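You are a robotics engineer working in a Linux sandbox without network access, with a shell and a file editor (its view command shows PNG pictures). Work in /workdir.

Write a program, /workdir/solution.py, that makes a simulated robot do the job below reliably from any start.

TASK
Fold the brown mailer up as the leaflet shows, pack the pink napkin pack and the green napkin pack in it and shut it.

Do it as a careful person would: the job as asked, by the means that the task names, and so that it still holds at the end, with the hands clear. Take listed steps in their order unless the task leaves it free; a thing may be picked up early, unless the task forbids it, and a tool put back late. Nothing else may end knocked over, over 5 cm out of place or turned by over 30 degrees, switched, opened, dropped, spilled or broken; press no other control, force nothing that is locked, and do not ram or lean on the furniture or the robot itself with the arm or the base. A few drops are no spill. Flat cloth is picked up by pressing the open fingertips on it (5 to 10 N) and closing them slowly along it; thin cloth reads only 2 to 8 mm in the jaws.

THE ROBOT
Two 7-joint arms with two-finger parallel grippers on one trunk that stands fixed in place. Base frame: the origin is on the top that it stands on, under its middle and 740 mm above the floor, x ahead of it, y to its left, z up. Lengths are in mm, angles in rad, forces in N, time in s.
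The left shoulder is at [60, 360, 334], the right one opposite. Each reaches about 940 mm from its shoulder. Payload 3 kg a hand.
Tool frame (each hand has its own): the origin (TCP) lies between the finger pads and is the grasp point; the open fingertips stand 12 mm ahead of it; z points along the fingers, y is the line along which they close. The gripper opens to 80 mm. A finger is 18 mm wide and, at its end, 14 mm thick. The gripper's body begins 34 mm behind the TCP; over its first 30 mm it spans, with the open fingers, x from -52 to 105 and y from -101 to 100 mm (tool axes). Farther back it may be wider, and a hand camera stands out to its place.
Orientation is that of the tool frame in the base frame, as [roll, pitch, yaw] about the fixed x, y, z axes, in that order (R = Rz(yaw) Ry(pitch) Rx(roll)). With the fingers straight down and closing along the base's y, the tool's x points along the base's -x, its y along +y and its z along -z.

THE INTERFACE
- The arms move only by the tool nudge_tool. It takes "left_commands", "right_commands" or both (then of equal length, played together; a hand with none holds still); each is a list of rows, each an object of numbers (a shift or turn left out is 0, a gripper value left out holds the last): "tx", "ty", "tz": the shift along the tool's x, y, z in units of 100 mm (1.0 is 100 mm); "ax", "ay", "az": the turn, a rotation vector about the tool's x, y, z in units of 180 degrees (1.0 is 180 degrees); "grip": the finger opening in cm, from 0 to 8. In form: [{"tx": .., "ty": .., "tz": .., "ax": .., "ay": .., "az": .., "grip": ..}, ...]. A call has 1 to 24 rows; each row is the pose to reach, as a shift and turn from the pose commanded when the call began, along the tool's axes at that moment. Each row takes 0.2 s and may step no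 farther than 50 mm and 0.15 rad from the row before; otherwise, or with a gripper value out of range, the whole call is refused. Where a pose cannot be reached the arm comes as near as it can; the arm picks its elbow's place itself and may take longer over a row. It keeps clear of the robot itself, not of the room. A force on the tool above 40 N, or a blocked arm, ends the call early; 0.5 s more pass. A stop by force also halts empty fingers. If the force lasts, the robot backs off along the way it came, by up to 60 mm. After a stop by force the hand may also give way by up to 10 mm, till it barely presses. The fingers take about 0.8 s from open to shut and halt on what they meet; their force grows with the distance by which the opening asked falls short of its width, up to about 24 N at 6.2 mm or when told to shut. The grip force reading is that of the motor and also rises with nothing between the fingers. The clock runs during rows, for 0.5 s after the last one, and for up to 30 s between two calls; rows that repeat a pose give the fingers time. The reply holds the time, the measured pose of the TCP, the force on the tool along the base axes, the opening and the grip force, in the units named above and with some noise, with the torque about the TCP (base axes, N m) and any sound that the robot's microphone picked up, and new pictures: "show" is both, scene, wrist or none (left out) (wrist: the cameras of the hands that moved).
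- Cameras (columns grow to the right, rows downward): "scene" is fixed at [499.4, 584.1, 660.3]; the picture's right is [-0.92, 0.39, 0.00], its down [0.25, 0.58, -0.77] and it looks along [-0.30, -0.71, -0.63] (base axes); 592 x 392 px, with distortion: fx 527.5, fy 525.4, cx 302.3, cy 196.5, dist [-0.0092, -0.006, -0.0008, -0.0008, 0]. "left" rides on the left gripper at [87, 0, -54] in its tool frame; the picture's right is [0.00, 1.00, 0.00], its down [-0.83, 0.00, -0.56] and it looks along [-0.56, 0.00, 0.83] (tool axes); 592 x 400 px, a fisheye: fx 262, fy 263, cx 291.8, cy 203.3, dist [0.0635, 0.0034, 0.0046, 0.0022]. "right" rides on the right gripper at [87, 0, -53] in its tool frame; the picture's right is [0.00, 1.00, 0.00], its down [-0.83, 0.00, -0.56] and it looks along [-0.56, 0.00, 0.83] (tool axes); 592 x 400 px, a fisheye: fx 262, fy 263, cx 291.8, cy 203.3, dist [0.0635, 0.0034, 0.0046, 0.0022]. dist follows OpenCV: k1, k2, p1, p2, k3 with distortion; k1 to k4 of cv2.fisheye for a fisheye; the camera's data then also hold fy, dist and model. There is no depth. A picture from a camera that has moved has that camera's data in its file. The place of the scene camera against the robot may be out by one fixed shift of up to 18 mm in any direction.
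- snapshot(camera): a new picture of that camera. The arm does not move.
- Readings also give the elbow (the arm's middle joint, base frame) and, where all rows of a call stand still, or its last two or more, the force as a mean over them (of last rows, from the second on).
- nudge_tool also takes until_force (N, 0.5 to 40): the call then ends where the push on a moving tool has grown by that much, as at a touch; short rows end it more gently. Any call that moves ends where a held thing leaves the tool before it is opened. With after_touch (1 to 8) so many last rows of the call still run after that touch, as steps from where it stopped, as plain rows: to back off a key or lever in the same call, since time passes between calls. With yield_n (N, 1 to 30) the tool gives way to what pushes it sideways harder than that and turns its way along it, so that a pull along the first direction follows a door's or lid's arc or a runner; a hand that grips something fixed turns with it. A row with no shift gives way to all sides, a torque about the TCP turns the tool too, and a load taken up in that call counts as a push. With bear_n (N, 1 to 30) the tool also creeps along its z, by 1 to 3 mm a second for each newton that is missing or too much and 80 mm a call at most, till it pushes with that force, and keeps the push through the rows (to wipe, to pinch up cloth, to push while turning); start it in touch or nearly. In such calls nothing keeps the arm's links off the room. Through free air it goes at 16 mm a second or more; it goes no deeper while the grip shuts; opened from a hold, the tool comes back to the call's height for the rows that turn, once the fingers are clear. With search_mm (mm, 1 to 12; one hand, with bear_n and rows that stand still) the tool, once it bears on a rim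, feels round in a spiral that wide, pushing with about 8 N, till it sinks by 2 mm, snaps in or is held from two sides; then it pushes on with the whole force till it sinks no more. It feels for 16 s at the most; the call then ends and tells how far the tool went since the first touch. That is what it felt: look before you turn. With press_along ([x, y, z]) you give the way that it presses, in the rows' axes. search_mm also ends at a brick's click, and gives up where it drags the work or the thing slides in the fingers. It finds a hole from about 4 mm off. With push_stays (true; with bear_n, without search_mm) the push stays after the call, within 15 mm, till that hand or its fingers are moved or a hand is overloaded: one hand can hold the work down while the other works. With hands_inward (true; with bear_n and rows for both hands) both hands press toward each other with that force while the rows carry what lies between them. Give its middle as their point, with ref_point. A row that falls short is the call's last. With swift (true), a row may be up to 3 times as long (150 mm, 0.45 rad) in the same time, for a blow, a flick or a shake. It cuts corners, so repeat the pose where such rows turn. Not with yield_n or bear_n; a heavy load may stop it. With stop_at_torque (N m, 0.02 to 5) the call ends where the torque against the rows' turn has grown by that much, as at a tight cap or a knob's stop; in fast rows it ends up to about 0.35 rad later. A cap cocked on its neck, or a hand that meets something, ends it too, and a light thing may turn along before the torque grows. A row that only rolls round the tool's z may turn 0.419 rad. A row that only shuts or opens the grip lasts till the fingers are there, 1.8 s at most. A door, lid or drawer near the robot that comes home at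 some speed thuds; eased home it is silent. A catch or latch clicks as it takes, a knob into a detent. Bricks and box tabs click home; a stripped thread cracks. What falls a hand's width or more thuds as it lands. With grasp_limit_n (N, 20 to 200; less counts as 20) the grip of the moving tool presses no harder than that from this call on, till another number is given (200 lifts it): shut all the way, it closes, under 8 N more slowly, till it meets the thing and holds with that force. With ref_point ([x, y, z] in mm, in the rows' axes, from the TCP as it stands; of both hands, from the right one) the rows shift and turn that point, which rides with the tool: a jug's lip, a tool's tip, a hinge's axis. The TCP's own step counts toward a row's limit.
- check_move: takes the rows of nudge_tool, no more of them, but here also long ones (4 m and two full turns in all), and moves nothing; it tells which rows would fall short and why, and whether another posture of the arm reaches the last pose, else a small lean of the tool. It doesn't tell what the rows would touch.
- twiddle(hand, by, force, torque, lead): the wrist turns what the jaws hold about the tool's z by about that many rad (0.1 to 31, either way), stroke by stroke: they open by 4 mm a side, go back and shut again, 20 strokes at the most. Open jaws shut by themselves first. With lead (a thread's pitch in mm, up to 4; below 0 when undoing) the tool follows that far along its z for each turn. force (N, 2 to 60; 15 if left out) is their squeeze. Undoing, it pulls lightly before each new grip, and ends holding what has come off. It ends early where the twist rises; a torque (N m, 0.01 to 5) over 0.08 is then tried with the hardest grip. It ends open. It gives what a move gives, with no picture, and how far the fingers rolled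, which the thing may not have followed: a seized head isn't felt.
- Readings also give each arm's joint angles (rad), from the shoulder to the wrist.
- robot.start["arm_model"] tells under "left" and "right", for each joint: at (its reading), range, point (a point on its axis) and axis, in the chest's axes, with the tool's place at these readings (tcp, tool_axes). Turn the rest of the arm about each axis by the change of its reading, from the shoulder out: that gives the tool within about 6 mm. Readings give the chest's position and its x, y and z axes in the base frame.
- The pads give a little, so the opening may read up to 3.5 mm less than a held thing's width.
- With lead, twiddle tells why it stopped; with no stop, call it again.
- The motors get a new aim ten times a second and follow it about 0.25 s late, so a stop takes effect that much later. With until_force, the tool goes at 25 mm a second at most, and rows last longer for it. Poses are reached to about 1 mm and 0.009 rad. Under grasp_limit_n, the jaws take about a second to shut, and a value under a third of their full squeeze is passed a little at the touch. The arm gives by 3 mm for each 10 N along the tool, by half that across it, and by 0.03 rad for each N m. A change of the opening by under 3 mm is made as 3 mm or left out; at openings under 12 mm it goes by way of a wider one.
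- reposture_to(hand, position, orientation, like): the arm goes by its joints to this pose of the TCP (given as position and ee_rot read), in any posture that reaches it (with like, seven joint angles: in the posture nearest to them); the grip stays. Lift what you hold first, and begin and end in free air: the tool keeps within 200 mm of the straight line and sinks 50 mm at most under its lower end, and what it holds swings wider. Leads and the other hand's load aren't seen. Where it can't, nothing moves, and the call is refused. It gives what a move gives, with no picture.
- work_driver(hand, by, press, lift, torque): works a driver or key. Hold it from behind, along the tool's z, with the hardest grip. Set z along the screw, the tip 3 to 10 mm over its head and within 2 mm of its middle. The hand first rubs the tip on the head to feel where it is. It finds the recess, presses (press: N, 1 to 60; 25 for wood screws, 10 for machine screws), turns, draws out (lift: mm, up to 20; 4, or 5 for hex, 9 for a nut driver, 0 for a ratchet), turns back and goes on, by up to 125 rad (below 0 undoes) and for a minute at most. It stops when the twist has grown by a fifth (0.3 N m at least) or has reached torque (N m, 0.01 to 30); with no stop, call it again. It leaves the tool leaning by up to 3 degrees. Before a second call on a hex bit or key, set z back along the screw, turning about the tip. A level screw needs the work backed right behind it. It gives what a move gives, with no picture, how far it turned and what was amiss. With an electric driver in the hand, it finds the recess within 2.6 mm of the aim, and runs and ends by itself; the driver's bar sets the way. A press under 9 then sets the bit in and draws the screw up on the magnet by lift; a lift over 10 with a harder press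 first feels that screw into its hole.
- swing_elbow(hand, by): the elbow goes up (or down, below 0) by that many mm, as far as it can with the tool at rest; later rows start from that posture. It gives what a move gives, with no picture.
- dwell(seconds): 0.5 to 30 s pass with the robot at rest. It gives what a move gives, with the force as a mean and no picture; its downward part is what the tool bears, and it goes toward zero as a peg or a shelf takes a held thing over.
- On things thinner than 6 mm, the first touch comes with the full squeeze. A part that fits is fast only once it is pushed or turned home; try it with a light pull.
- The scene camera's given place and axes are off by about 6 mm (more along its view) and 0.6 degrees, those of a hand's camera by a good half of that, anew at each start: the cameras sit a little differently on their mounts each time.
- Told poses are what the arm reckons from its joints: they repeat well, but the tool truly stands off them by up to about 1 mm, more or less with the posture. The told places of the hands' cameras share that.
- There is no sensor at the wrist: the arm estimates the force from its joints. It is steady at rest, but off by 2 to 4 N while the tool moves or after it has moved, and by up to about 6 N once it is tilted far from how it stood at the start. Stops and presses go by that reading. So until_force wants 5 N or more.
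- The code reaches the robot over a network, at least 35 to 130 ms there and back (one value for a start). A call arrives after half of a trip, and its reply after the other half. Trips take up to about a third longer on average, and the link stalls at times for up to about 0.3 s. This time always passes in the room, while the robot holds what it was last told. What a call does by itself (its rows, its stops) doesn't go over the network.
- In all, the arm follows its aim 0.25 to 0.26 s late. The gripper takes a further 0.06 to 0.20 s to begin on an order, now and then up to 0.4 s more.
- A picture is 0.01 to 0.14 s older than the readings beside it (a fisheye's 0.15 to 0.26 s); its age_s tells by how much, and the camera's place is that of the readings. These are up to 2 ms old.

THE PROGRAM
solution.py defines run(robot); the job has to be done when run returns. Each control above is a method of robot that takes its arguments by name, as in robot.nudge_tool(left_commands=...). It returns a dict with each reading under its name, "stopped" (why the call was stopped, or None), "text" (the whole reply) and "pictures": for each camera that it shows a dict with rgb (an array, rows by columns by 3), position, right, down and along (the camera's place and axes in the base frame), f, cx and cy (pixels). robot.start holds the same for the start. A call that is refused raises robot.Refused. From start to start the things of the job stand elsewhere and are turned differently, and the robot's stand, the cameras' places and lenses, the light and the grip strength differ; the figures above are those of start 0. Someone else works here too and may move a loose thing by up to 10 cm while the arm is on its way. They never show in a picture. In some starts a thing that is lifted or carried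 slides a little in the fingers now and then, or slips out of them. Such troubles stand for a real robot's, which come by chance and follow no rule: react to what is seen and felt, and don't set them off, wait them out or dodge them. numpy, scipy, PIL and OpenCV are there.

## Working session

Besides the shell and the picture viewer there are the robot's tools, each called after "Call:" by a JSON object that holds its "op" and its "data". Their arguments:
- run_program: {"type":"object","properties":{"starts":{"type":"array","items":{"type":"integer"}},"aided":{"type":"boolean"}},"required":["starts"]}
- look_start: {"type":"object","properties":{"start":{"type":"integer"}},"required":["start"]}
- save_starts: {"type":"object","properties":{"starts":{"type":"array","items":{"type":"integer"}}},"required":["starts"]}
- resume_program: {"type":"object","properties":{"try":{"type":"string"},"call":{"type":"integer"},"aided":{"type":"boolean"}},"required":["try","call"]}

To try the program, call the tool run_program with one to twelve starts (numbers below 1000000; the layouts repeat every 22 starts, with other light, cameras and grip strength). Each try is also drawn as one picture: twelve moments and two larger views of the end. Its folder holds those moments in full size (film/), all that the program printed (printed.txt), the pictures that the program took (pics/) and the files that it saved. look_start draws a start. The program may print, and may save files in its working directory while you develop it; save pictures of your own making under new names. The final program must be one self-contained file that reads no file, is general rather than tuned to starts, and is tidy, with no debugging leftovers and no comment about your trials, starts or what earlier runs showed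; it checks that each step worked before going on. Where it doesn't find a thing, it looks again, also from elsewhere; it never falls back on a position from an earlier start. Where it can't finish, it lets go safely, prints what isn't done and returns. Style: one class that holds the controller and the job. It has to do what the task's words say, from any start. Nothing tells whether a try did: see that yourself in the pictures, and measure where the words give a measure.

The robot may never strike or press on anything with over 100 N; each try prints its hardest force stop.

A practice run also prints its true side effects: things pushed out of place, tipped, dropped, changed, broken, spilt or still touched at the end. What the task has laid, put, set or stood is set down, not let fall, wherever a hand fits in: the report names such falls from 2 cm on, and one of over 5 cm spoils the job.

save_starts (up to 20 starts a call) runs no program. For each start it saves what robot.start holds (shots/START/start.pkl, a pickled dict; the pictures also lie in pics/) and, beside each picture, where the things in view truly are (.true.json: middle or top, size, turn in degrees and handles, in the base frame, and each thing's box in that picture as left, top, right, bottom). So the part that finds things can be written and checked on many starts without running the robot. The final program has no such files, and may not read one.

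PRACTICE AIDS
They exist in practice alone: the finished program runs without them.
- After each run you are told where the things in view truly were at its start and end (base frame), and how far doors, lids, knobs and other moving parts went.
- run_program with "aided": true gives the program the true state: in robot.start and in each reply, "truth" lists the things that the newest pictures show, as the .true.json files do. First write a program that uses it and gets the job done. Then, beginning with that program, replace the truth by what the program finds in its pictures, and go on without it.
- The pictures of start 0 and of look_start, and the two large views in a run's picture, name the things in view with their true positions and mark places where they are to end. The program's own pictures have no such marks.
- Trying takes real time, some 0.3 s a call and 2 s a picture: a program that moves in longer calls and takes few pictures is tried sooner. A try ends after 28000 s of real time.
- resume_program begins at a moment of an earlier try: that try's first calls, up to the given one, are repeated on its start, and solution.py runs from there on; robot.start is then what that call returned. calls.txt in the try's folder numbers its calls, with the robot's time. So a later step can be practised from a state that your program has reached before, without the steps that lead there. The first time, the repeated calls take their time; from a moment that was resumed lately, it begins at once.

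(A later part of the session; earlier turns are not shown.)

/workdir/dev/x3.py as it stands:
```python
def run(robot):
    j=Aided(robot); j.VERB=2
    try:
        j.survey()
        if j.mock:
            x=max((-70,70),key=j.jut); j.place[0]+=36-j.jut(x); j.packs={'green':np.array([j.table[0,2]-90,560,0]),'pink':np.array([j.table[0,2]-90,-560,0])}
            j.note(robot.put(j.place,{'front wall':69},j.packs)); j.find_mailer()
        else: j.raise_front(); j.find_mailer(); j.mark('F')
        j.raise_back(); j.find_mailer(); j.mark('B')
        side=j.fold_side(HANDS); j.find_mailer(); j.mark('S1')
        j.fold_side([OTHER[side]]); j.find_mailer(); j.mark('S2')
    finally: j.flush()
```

```bash
cd /workdir/dev; ls -la . parts; wc -l parts/*.py dbg.py x3.py mock.py; cat mk.sh
```

```text
.:
total 256
drwxr-xr-x 4 agent agent  4096 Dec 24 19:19 .
drwxr-xr-x 8 agent agent  4096 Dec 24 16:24 ..
-rw-r--r-- 1 agent agent  1570 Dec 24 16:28 cam.py
drwxr-xr-x 2 agent agent  4096 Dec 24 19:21 ck
-rw-r--r-- 1 agent agent  5231 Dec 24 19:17 dbg.py
-rw-r--r-- 1 agent agent   696 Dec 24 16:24 e1.py
-rw-r--r-- 1 agent agent  2086 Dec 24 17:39 e10.py
-rw-r--r-- 1 agent agent  1058 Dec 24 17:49 e11.py
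-rw-r--r-- 1 agent agent  2249 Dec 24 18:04 e12.py
-rw-r--r-- 1 agent agent   721 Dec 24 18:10 e13.py
-rw-r--r-- 1 agent agent   921 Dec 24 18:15 e14.py
-rw-r--r-- 1 agent agent   918 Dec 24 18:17 e15.py
-rw-r--r-- 1 agent agent   880 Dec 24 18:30 e16.py
-rw-r--r-- 1 agent agent  1215 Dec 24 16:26 e2.py
-rw-r--r-- 1 agent agent  1153 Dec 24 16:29 e3.py
-rw-r--r-- 1 agent agent  1816 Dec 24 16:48 e4.py
-rw-r--r-- 1 agent agent  2292 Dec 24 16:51 e5.py
-rw-r--r-- 1 agent agent  1605 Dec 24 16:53 e6.py
-rw-r--r-- 1 agent agent  1938 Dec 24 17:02 e7.py
-rw-r--r-- 1 agent agent  1894 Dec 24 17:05 e8.py
-rw-r--r-- 1 agent agent   807 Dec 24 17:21 e9.py
-rw-r--r-- 1 agent agent  6308 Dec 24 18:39 geo.py
-rw-r--r-- 1 agent agent  4681 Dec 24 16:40 kin.py
-rw-r--r-- 1 agent agent  5862 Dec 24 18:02 lib0.py
-rw-r--r-- 1 agent agent 75775 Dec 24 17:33 log.pkl
-rwxr-xr-x 1 agent agent    71 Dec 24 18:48 mk.sh
-rw-r--r-- 1 agent agent 20736 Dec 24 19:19 mock.py
-rw-r--r-- 1 agent agent   677 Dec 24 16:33 mont.py
drwxr-xr-x 2 agent agent  4096 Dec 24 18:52 parts
-rw-r--r-- 1 agent agent  7221 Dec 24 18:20 pl.py
-rw-r--r-- 1 agent agent   748 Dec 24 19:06 rd.py
-rw-r--r-- 1 agent agent  1200 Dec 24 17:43 t1.py
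-rw-r--r-- 1 agent agent   282 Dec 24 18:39 t2.py
-rw-r--r-- 1 agent agent   143 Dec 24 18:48 x1.py
-rw-r--r-- 1 agent agent  1797 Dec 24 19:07 x2.py
-rw-r--r-- 1 agent agent   597 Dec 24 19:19 x3.py

parts:
total 60
drwxr-xr-x 2 agent agent  4096 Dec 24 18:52 .
drwxr-xr-x 4 agent agent  4096 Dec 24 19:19 ..
-rw-r--r-- 1 agent agent  8290 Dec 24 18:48 1_head.py
-rw-r--r-- 1 agent agent 11624 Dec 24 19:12 2_arm.py
-rw-r--r-- 1 agent agent  5250 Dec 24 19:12 3_move.py
-rw-r--r-- 1 agent agent  6627 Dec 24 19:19 5_strokes.py
-rw-r--r-- 1 agent agent 11010 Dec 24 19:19 6_job.py
  194 parts/1_head.py
  220 parts/2_arm.py
  106 parts/3_move.py
  119 parts/5_strokes.py
  225 parts/6_job.py
   74 dbg.py
   12 x3.py
  272 mock.py
 1222 total
#!/bin/bash
cd /workdir/dev; cat parts/*.py dbg.py $1 > ../solution.py
```

```bash
cd /workdir/dev; cat parts/1_head.py parts/2_arm.py
```

```text
"""Fold a roll-end mailer, pack two napkin packs in it and shut it, with two arms.

Lengths are in mm, joint angles in rad and all other angles in degrees. Poses are 4 x 4
matrices. The mailer's frame lies under the middle of its base, y towards the lid, z up.
A stroke is a list of legs, and a leg is a list of (tool pose, finger opening).
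"""
import itertools

import cv2
import numpy as np
from scipy.optimize import least_squares
from scipy.spatial.transform import Rotation

HANDS = ("left", "right")
OTHER = {"left": "right", "right": "left"}
SIDES = {"left": -1, "right": 1}
UP = np.array([0.0, 0.0, 1.0])
EYE = np.eye(4)
FLIP_X = np.diag([-1.0, 1, 1, 1])
FLIP_Y = np.diag([1.0, -1, 1, 1])


def unit(vector):
    vector = np.asarray(vector, float)
    return vector / np.linalg.norm(vector, axis=-1, keepdims=True)


def cos_sin(angle):
    return np.cos(np.radians(angle)), np.sin(np.radians(angle))


def pose(point=(0, 0, 0), turn=(0, 0, 0)):
    """The pose with this origin and rotation vector."""
    result = np.eye(4)
    result[:3, :3] = cv2.Rodrigues(np.radians(np.array(turn, float)))[0]
    result[:3, 3] = point
    return result


def about(point, turn):
    """A turn about an axis through a point."""
    return pose(point, turn) @ pose(np.negative(point))


def lying(place):
    """Poses on the table for places (..., 3) given as x, y and yaw."""
    place = np.asarray(place, float)
    cos, sin = cos_sin(place[..., 2])
    result = np.tile(EYE, place.shape[:-1] + (1, 1))
    result[..., 0, 0] = result[..., 1, 1] = cos
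    result[..., 1, 0], result[..., 0, 1] = sin, -sin
    result[..., :2, 3] = place[..., :2]
    return result


def carry(frame, points):
    """Points (n, 3) of one or more frames, in the frames' parent."""
    return points @ frame[..., :3, :3].swapaxes(-1, -2) + frame[..., None, :3, 3]


def grid(*axes):
    return np.array(list(itertools.product(*axes)), float)


def wrap(angle):
    return (angle + 180) % 360 - 180


def tool(tip, along, camera):
    """The tool pose with the middle of the fingertips at tip."""
    along = unit(along)
    camera = unit(camera - along * (along @ camera))
    result = np.eye(4)
    result[:3] = np.column_stack([camera, np.cross(along, camera), along, tip - 12 * along])
    return result


def jaws(point, lean, toward, camera, across=0):
    """A hand that closes along toward and leans that way; point lies across from its tips' middle."""
    toward = np.array([*toward, 0.0])
    cos, sin = cos_sin(lean)
    tip = np.asarray(point) - across * (cos * toward - sin * UP)
    return tool(tip, -sin * toward - cos * UP, camera * np.cross(toward, UP))


def tipped(point, lean, toward):
    """A hand that has its camera on the side toward and leans that way."""
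    toward = np.array([*toward, 0.0])
    cos, sin = cos_sin(lean)
    return tool(np.asarray(point, float), -sin * toward - cos * UP, toward)


def shifted(leg, x=0, y=0, z=0, gap=None):
    """A leg of one pose: the last pose of leg, shifted."""
    return [(pose((x, y, z)) @ leg[-1][0], leg[-1][1] if gap is None else gap)]


def mirrored(stroke, side):
    """A stroke written for the mailer's right side, on the given side."""
    return [[(FLIP_X @ aim @ FLIP_Y if side < 0 else aim, gap) for aim, gap in leg] for leg in stroke]


def distance(first, second):
    """The shift and the turn between two poses."""
    cos = (np.trace(first[:3, :3].T @ second[:3, :3]) - 1) / 2
    return np.linalg.norm(second[:3, 3] - first[:3, 3]), np.degrees(np.arccos(np.clip(cos, -1, 1)))


def between(first, second, step, turn):
    """Evenly spaced poses after first, up to second."""
    count = int(max(1, np.ceil(np.max(np.divide(distance(first, second), (step, turn))))))
    swing = Rotation.from_matrix(first[:3, :3].T @ second[:3, :3]).as_rotvec(degrees=True)
    shift = second[:3, 3] - first[:3, 3]
    return [pose(shift * share) @ first @ pose(turn=swing * share)
            for share in np.arange(1, count + 1) / count]


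# The right arm (the left one is its mirror image): joints, and balls that stand for its links.
SHOULDER = np.array([60.0, -360.0, 0.0])
LOWEST = np.array([-2.862, -1.728, -2.862, 0.105, -2.862, -0.576, -3.648])
HIGHEST = np.array([2.862, 1.728, 2.862, 3.037, 2.862, 3.124, 2.077])
JOINT_SIGN = np.array([1.0, 1, 1, -1, 1, -1, 1])
JOINT_ZERO = np.array([0, 0, 0, 0, 0, np.pi, np.pi / 4])
LINKS = [pose(turn=(twist, 0, 0)) @ pose((length, 0, offset)) for length, twist, offset in (
    (0, 0, 334), (0, -90, 0), (0, 90, 316), (82.5, 90, 0), (-82.5, -90, 384), (0, 90, 0), (88, 90, 0))]
FLANGE = pose((0, 0, 207.2), (0, 0, 135))
BALLS = np.array([  # link, x, y, z, radius
    (0, 0, 0, 30, 80), (0, 0, 0, 110, 62), (0, -90, 0, 20, 85),
    (1, 0, 0, -150, 57), (1, 0, -40, -75, 62), (1, 0, -75, 0, 66),
    (2, 0, 0, 0, 60), (2, 0, 0, 75, 66), (2, 0, -75, 40, 62), (2, 0, -170, 0, 57),
    (3, 0, 0, -90, 57), (3, 41, 30, -45, 62), (3, 82, 60, 0, 64),
    (4, 0, 0, 60, 64), (4, -41, 55, 30, 62), (4, -82, 115, 0, 57),
    (5, 0, 10, -215, 57), (5, 0, 45, -165, 44), (5, 0, 76, -120, 35), (5, 0, 95, -70, 38),
    (5, 0, 70, 0, 54), (5, 0, 97, -5, 50),
    (6, 0, 0, 5, 57), (6, 44, 15, 0, 54), (6, 88, -15, 0, 50), (6, 88, 45, 0, 51),
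    (7, 0, 0, 78, 49), (7, 55, 55, 84, 24),
    (8, 0, 0, -70, 38), (8, 0, 36, -70, 38), (8, 0, -36, -70, 38), (8, 0, 70, -58, 34),
    (8, 0, -70, -58, 34), (8, 0, 72, -80, 34), (8, 0, -72, -80, 34), (8, -40, 0, -70, 26),
    (8, 94, 0, -70, 21), (8, 62, 0, -84, 15), (8, 0, 30, -12, 26), (8, 0, -30, -12, 26)], float)
BALL_LINK, BALL_RADIUS = BALLS[:, 0].astype(int), BALLS[:, 4]
BALL_CENTRE = np.column_stack([BALLS[:, 1:4], np.ones(len(BALLS))])
ROOT, OUTER, WRIST, HAND = BALL_LINK <= 2, BALL_LINK >= 3, BALL_LINK >= 5, BALL_LINK == 8
SWIVELS = (0, -0.35, 0.35, -0.7, 0.7, -1.1, 1.1)
HOME = tipped((170, -750, 320), 0, (-1, 0))
AMPLE = 22  # a clearance that needs no bettering

# Obstacles are boxes: frame, lowest corner, highest corner.
POST = [(EYE, (-44, -44, 0), (44, 44, 80)), (EYE, (-100, -32, 75), (55, 32, 110)),
        (EYE, (-20, -20, 0), (20, 20, 1000))]
ARM_FEET = [(EYE, (-95, y - 90, 0), (135, y + 90, 300)) for y in (-360, 360)]

# The mailer's blank: for each panel its parent, a point and the axis of its crease, and its outline.
CARD = 3.0
PANELS = {
    "base": (None, None, None, [(-98.2, -59), (98.2, -59), (98.2, 59), (-98.2, 59)]),
    "front wall": ("base", (0, -59), (-1, 0), [(-94.8, -117.5), (94.8, -117.5), (94.8, -59), (-94.8, -59)]),
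    "back wall": ("base", (0, 59), (1, 0), [(-94.8, 59), (94.8, 59), (94.8, 117.7), (-94.8, 117.7)]),
    "lid": ("back wall", (0, 117.7), (1, 0), [(-86, 117.7), (86, 117.7), (86, 232.3), (-86, 232.3)]),
    "tuck": ("lid", (0, 232.3), (1, 0), [(80.5, 232.3), (80.5, 264), (75, 278), (61, 284),
                                         (-61, 284), (-75, 278), (-80.5, 264), (-80.5, 232.3)])}
EAR = [(94.8, 61.5), (145, 61.5), (148, 64.5), (148, 98), (124, 112), (94.8, 114)]
SIDE_PANELS = {
    "front ear": ("front wall", [(x, -y) for x, y in EAR]),
    "back ear": ("back wall", EAR),
    "outer wall": ("base", [(98.2, -59.3), (157.3, -59.3), (157.3, 59.3), (98.2, 59.3)]),
    "wall top": ("{} outer wall", [(157.3, -55), (164.2, -55), (164.2, 55), (157.3, 55)]),
    "inner wall": ("{} wall top", [(164.2, -55), (219.5, -52.5), (219.5, 52.5), (164.2, 55)]),
    "wing": ("lid", [(86, 121), (98, 125), (113, 136), (126, 152), (134.5, 168), (134.5, 206), (86, 224)])}
PANELS.update({
    f"{side} {name}": (parent.format(side), (sign * outline[0][0], 0), (0, -sign),
                       [(sign * x, y) for x, y in outline])
    for side, sign in SIDES.items() for name, (parent, outline) in SIDE_PANELS.items()})
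SET = 0.595  # the share of its widest fold that a crease keeps
PACK = np.array([105.0, 52.0, 16.0])
COLOURS = ("pink", "green")


class Setback(Exception):
    """A step did not go as it should."""


class MailerJob:
    """The controller and the job."""

    def __init__(self, robot):
        self.robot = robot
        self.reading = dict(robot.start)
        self.aim = {hand: self.measured(hand) for hand in HANDS}
        self.place = None
        self.angles = dict.fromkeys(PANELS, 0.0)
        self.packs = {}
        self.table = None
        self.furniture = []

    # ---------------------------------------------------------------- the arms' model

    @staticmethod
    def link_frames(joints):
        """The frames of the right arm's links and tool for postures (..., 7)."""
        angle = joints * JOINT_SIGN + JOINT_ZERO
        frames = np.empty(joints.shape[:-1] + (9, 4, 4))
        frames[..., 0, :, :] = pose(SHOULDER)
        for index, link in enumerate(LINKS):
            parent = frames[..., index, :, :]
            frame = (parent.reshape(-1, 4) @ link).reshape(parent.shape)
            cos, sin = np.cos(angle[..., index, None]), np.sin(angle[..., index, None])
            frames[..., index + 1, :, 0] = frame[..., 0] * cos + frame[..., 1] * sin
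            frames[..., index + 1, :, 1] = frame[..., 1] * cos - frame[..., 0] * sin
            frames[..., index + 1, :, 2:] = frame[..., 2:]
        frames[..., 8, :, :] = frames[..., 7, :, :] @ FLANGE
        return frames

    @staticmethod
    def as_right(hand, frame):
        return FLIP_Y @ frame @ FLIP_Y if hand == "left" else frame

    def follow(self, hand, joints, goal, rounds=3, free=np.ones(7)):
        """The postures that the arm takes on its way to goal, and by how much they miss it."""
        goal = self.as_right(hand, goal)
        for done in range(rounds + 1):
            frames = self.link_frames(joints)
            tcp = frames[..., 8, :, :]
            shift = goal[..., :3, 3] - tcp[..., :3, 3]
            if done == rounds:
                askew = np.abs(tcp[..., :3, :3] - goal[..., :3, :3]).max((-1, -2))
                return joints, np.linalg.norm(shift, axis=-1) + 100 * askew
            turn = np.cross(tcp[..., :3, :3], goal[..., :3, :3], axis=-2).sum(-1) / 2
            axes = frames[..., 1:8, :3, 2] * (JOINT_SIGN * free)[:, None]
            arms = tcp[..., None, :3, 3] - frames[..., 1:8, :3, 3]
            effect = np.concatenate([np.cross(axes, arms) / 1000, axes], -1)
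            wanted = np.concatenate([shift / 1000, turn], -1)[..., None]
            step = (effect @ np.linalg.solve(effect.swapaxes(-1, -2) @ effect + 3e-5 * np.eye(6), wanted))[..., 0]
            joints = joints + step / np.maximum(1, 2 * np.abs(step).max(-1, keepdims=True))

    def posture(self, hand, goal, swivel):
        """Elbow-up postures for goal, with the upper arm rolled by swivel."""
        own = self.as_right(hand, goal)
        wrist = own[..., :3, 3] - 207 * own[..., :3, 2] - SHOULDER
        reach = np.hypot(wrist[..., 0], wrist[..., 1])
        joints = np.zeros(np.broadcast(reach, swivel).shape + (7,))
        joints[..., 1] = np.clip((reach - 480) / 350, -0.7, 1.2)
        joints[..., 0] = np.arctan2(wrist[..., 1], wrist[..., 0]) - 0.9 * np.asarray(swivel)
        joints[..., 2] = swivel
        joints[..., 3] = np.clip(3.7 - reach / 340, 0.8, 2.8)
        joints[..., 5] = np.pi - joints[..., 1] - joints[..., 3]
        axes = self.link_frames(joints)[..., 8, :3, :3].swapaxes(-1, -2) @ own[..., :3, :3]
        joints[..., 6] = np.arctan2(axes[..., 1, 0] - axes[..., 0, 1], axes[..., 0, 0] + axes[..., 1, 1])
        joints, _ = self.follow(hand, joints, goal, 9, np.arange(7) != 2)
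        middle = (LOWEST[6] + HIGHEST[6]) / 2
        joints[..., 6] = middle + np.radians(wrap(np.degrees(joints[..., 6] - middle)))
        return joints

    def joints(self, hand):
        return np.array(self.reading[f"{hand}_joint angles"], float)

    def balls(self, hand, joints):
        frames = self.link_frames(joints)[..., BALL_LINK, :3, :]
        return np.einsum("...kij,kj->...ki", frames, BALL_CENTRE) * (1, SIDES[hand], 1)

    @staticmethod
    def ball_gaps(first, second, first_radius=BALL_RADIUS, second_radius=BALL_RADIUS):
        squares = ((first ** 2).sum(-1)[..., None] + (second ** 2).sum(-1)[..., None, :]
                   - 2 * first @ second.swapaxes(-1, -2))
        return np.sqrt(np.maximum(squares, 0)) - first_radius[:, None] - second_radius

    @staticmethod
    def box_gap(points, radius, boxes):
        """The least distance of balls (..., n, 3) from the boxes; below 0 inside."""
        least = np.full(points.shape[:-2], 999.0)
        for frame, low, high in boxes:
            local = (points - frame[..., None, :3, 3]) @ frame[..., :3, :3]
            out = np.maximum(np.subtract(low, local), local - high)
            gap = np.linalg.norm(np.maximum(out, 0), axis=-1) + np.minimum(out.max(-1), 0) - radius
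            least = np.minimum(least, gap.min(-1, initial=999))
        return least

    def table_gap(self, balls, which):
        balls = balls[..., which, :]
        return (np.hypot(np.minimum(self.on_table(balls), 0), np.maximum(balls[..., 2], 0)) - BALL_RADIUS[which]).min(-1)

    def clearance(self, joints, balls):
        """How far postures keep from their joints' ends, themselves, the table and the furniture."""
        arm = OUTER & ~HAND
        own = self.ball_gaps(balls[..., WRIST, :], balls[..., ROOT, :], BALL_RADIUS[WRIST], BALL_RADIUS[ROOT])
        return np.min([400 * np.minimum(joints - LOWEST, HIGHEST - joints).min(-1), own.min((-1, -2)),
                       self.table_gap(balls, arm),
                       self.box_gap(balls[..., OUTER, :], BALL_RADIUS[OUTER], POST + self.furniture)], 0)

    def apart(self, first, second):
        """The distance between the arms; a stroke itself keeps the two hands apart."""
        return (self.ball_gaps(first, second) + 60 * np.outer(HAND, HAND)).min((-1, -2))

    # ---------------------------------------------------------------- the mailer's model

    @staticmethod
    def panel_frames(angles):
        """For each panel, what takes it from the flat blank to its place in the mailer's frame."""
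        frames = {None: EYE}
        for name, (parent, point, axis, _) in PANELS.items():
            fold = about((*point, CARD / 2), np.array([*axis, 0]) * angles[name]) if parent else EYE
            frames[name] = frames[parent] @ fold
        return frames

    def outlines(self, angles, step=30):
        """Points round each panel, in the mailer's frame."""
        frames, points = self.panel_frames(angles), {}
        for name, (*_, outline) in PANELS.items():
            corners = np.array([(x, y, CARD / 2) for x, y in outline])
            points[name] = carry(frames[name], np.vstack([
                np.linspace(start, end, int(np.linalg.norm(end - start) / step) + 1, endpoint=False)
                for start, end in zip(corners, np.roll(corners, -1, 0))]))
        return points

    def card_boxes(self, frame, shrink=0):
        """Boxes round the panels that stand up."""
        return [(frame, points.min(0) + shrink, points.max(0) - shrink)
                for points in self.outlines(self.angles).values() if points[:, 2].max() > 20]

    def pack_boxes(self, but=None):
        return [(lying(place), PACK * (-0.5, -0.5, 0), PACK * (0.5, 0.5, 1))
                for colour, place in self.packs.items() if colour != but]

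    def on_table(self, points):
        """How far points (..., 2 or 3) lie inside the table's edges."""
        return (self.table[:, 2] - points[..., :2] @ self.table[:, :2].T).min(-1)

    def room(self, places):
        """How much room the mailer has at these places, and how safely it lies on the table."""
        frames = lying(places)
        points = np.vstack(list(self.outlines(self.angles).values()))
        weight = carry(frames, points.mean(0)[None])[..., 0, :]
        standing = carry(frames, points[points[:, 2] > 8])
        return np.min([self.on_table(weight) - 10, self.on_table(frames[..., :3, 3]) - 10,
                       self.box_gap(carry(frames, points), 0, self.furniture),
                       self.box_gap(standing, 0, POST + ARM_FEET)], 0)

    # ---------------------------------------------------------------- planning

    @staticmethod
    def landmarks(stroke):
        """Enough poses along a stroke to plan it by."""
        aims = [aim for leg in stroke for aim, _ in leg]
        fine = [aims[0]] + [aim for pair in zip(aims, aims[1:]) for aim in between(*pair, 25, 7)]
        kept = [fine[0]]
        for aim in fine:
            if np.max(np.divide(distance(kept[-1], aim), (45, 13))) > 1 or aim is fine[-1]:
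                kept.append(aim)
        return np.array(kept)

    def sweep(self, hand, paths, frames, joints=None):
        """Clearance, first posture and balls for tool paths (n, k, 4, 4), for each swivel."""
        if joints is None:
            joints = self.posture(hand, paths[:, None, 0], SWIVELS)
        first, swept, least = joints, [], 999
        arm = OUTER & ~HAND
        for index in range(paths.shape[1]):
            joints, miss = self.follow(hand, joints, paths[:, None, index])
            balls = self.balls(hand, joints)
            card = self.card_boxes_near(frames[:, None, min(index, frames.shape[1] - 1)])
            least = np.minimum(least, np.min([
                self.clearance(joints, balls), np.where(miss > 3, -miss, 999),
                self.box_gap(balls[..., arm, :], BALL_RADIUS[arm], card) + 12], 0))
            swept.append(balls)
        return least, first, np.stack(swept, 2)

    def card_boxes_near(self, frame):
        key = tuple(self.angles.values())
        if getattr(self, "boxes_for", None) != key:
            self.boxes_for, self.boxes = key, self.card_boxes(EYE)
        return [(frame, low, high) for _, low, high in self.boxes]

    def options(self, hand, frames, ways):
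        """Sweeps of all ways to make a stroke, as (clearance, way, first posture, balls)."""
        found = []
        for way in ways:
            least, first, swept = self.sweep(hand, frames[:, None] @ self.landmarks(way), frames[:, None])
            found += [(least[:, index], way, first[:, index], swept[:, index]) for index in range(len(SWIVELS))]
        return found

    def plan(self, frames, task):
        """The clearance that a task leaves at each frame, and the best choices at the first one.

        A task is the working hand, the ways to make each of its strokes, and the ways in which
        the other hand may hold the mailer meanwhile (none: it rests).
        """
        hand, strokes, holds = task
        work = [self.options(hand, frames, ways) for ways in strokes]
        resting = self.balls(OTHER[hand], self.home_posture())
        holders = self.options(OTHER[hand], frames, holds) or [
            (np.full(len(frames), 999.0), None, [None], np.tile(resting, (len(frames), 1, 1, 1)))]
        best, chosen = np.full(len(frames), -999.0), None
        for least, hold, hold_posture, hold_balls in holders:
            least, choice = np.minimum(least, 2 * AMPLE), [(hold, hold_posture[0])]
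            for options in work:
                top, pick = np.full(len(frames), -999.0), None
                for own, way, posture, balls in options:
                    value = np.minimum(own, least)
                    live = value > np.maximum(top, best)
                    if live.any():
                        gap = self.apart(balls[live][:, :, None], hold_balls[live][:, None, -3:]).min((1, 2))
                        value[live] = np.minimum(value[live], gap)
                        if live[0] and value[0] > top[0]:
                            pick = (way, posture[0])
                        top[live] = np.maximum(top[live], value[live])
                least = np.minimum(least, top)
                choice.append(pick)
            if least[0] > best[0]:
                chosen = choice
            best = np.maximum(best, least)
        return best, chosen

    def home_posture(self):
        return self.posture("right", HOME, 0)
```

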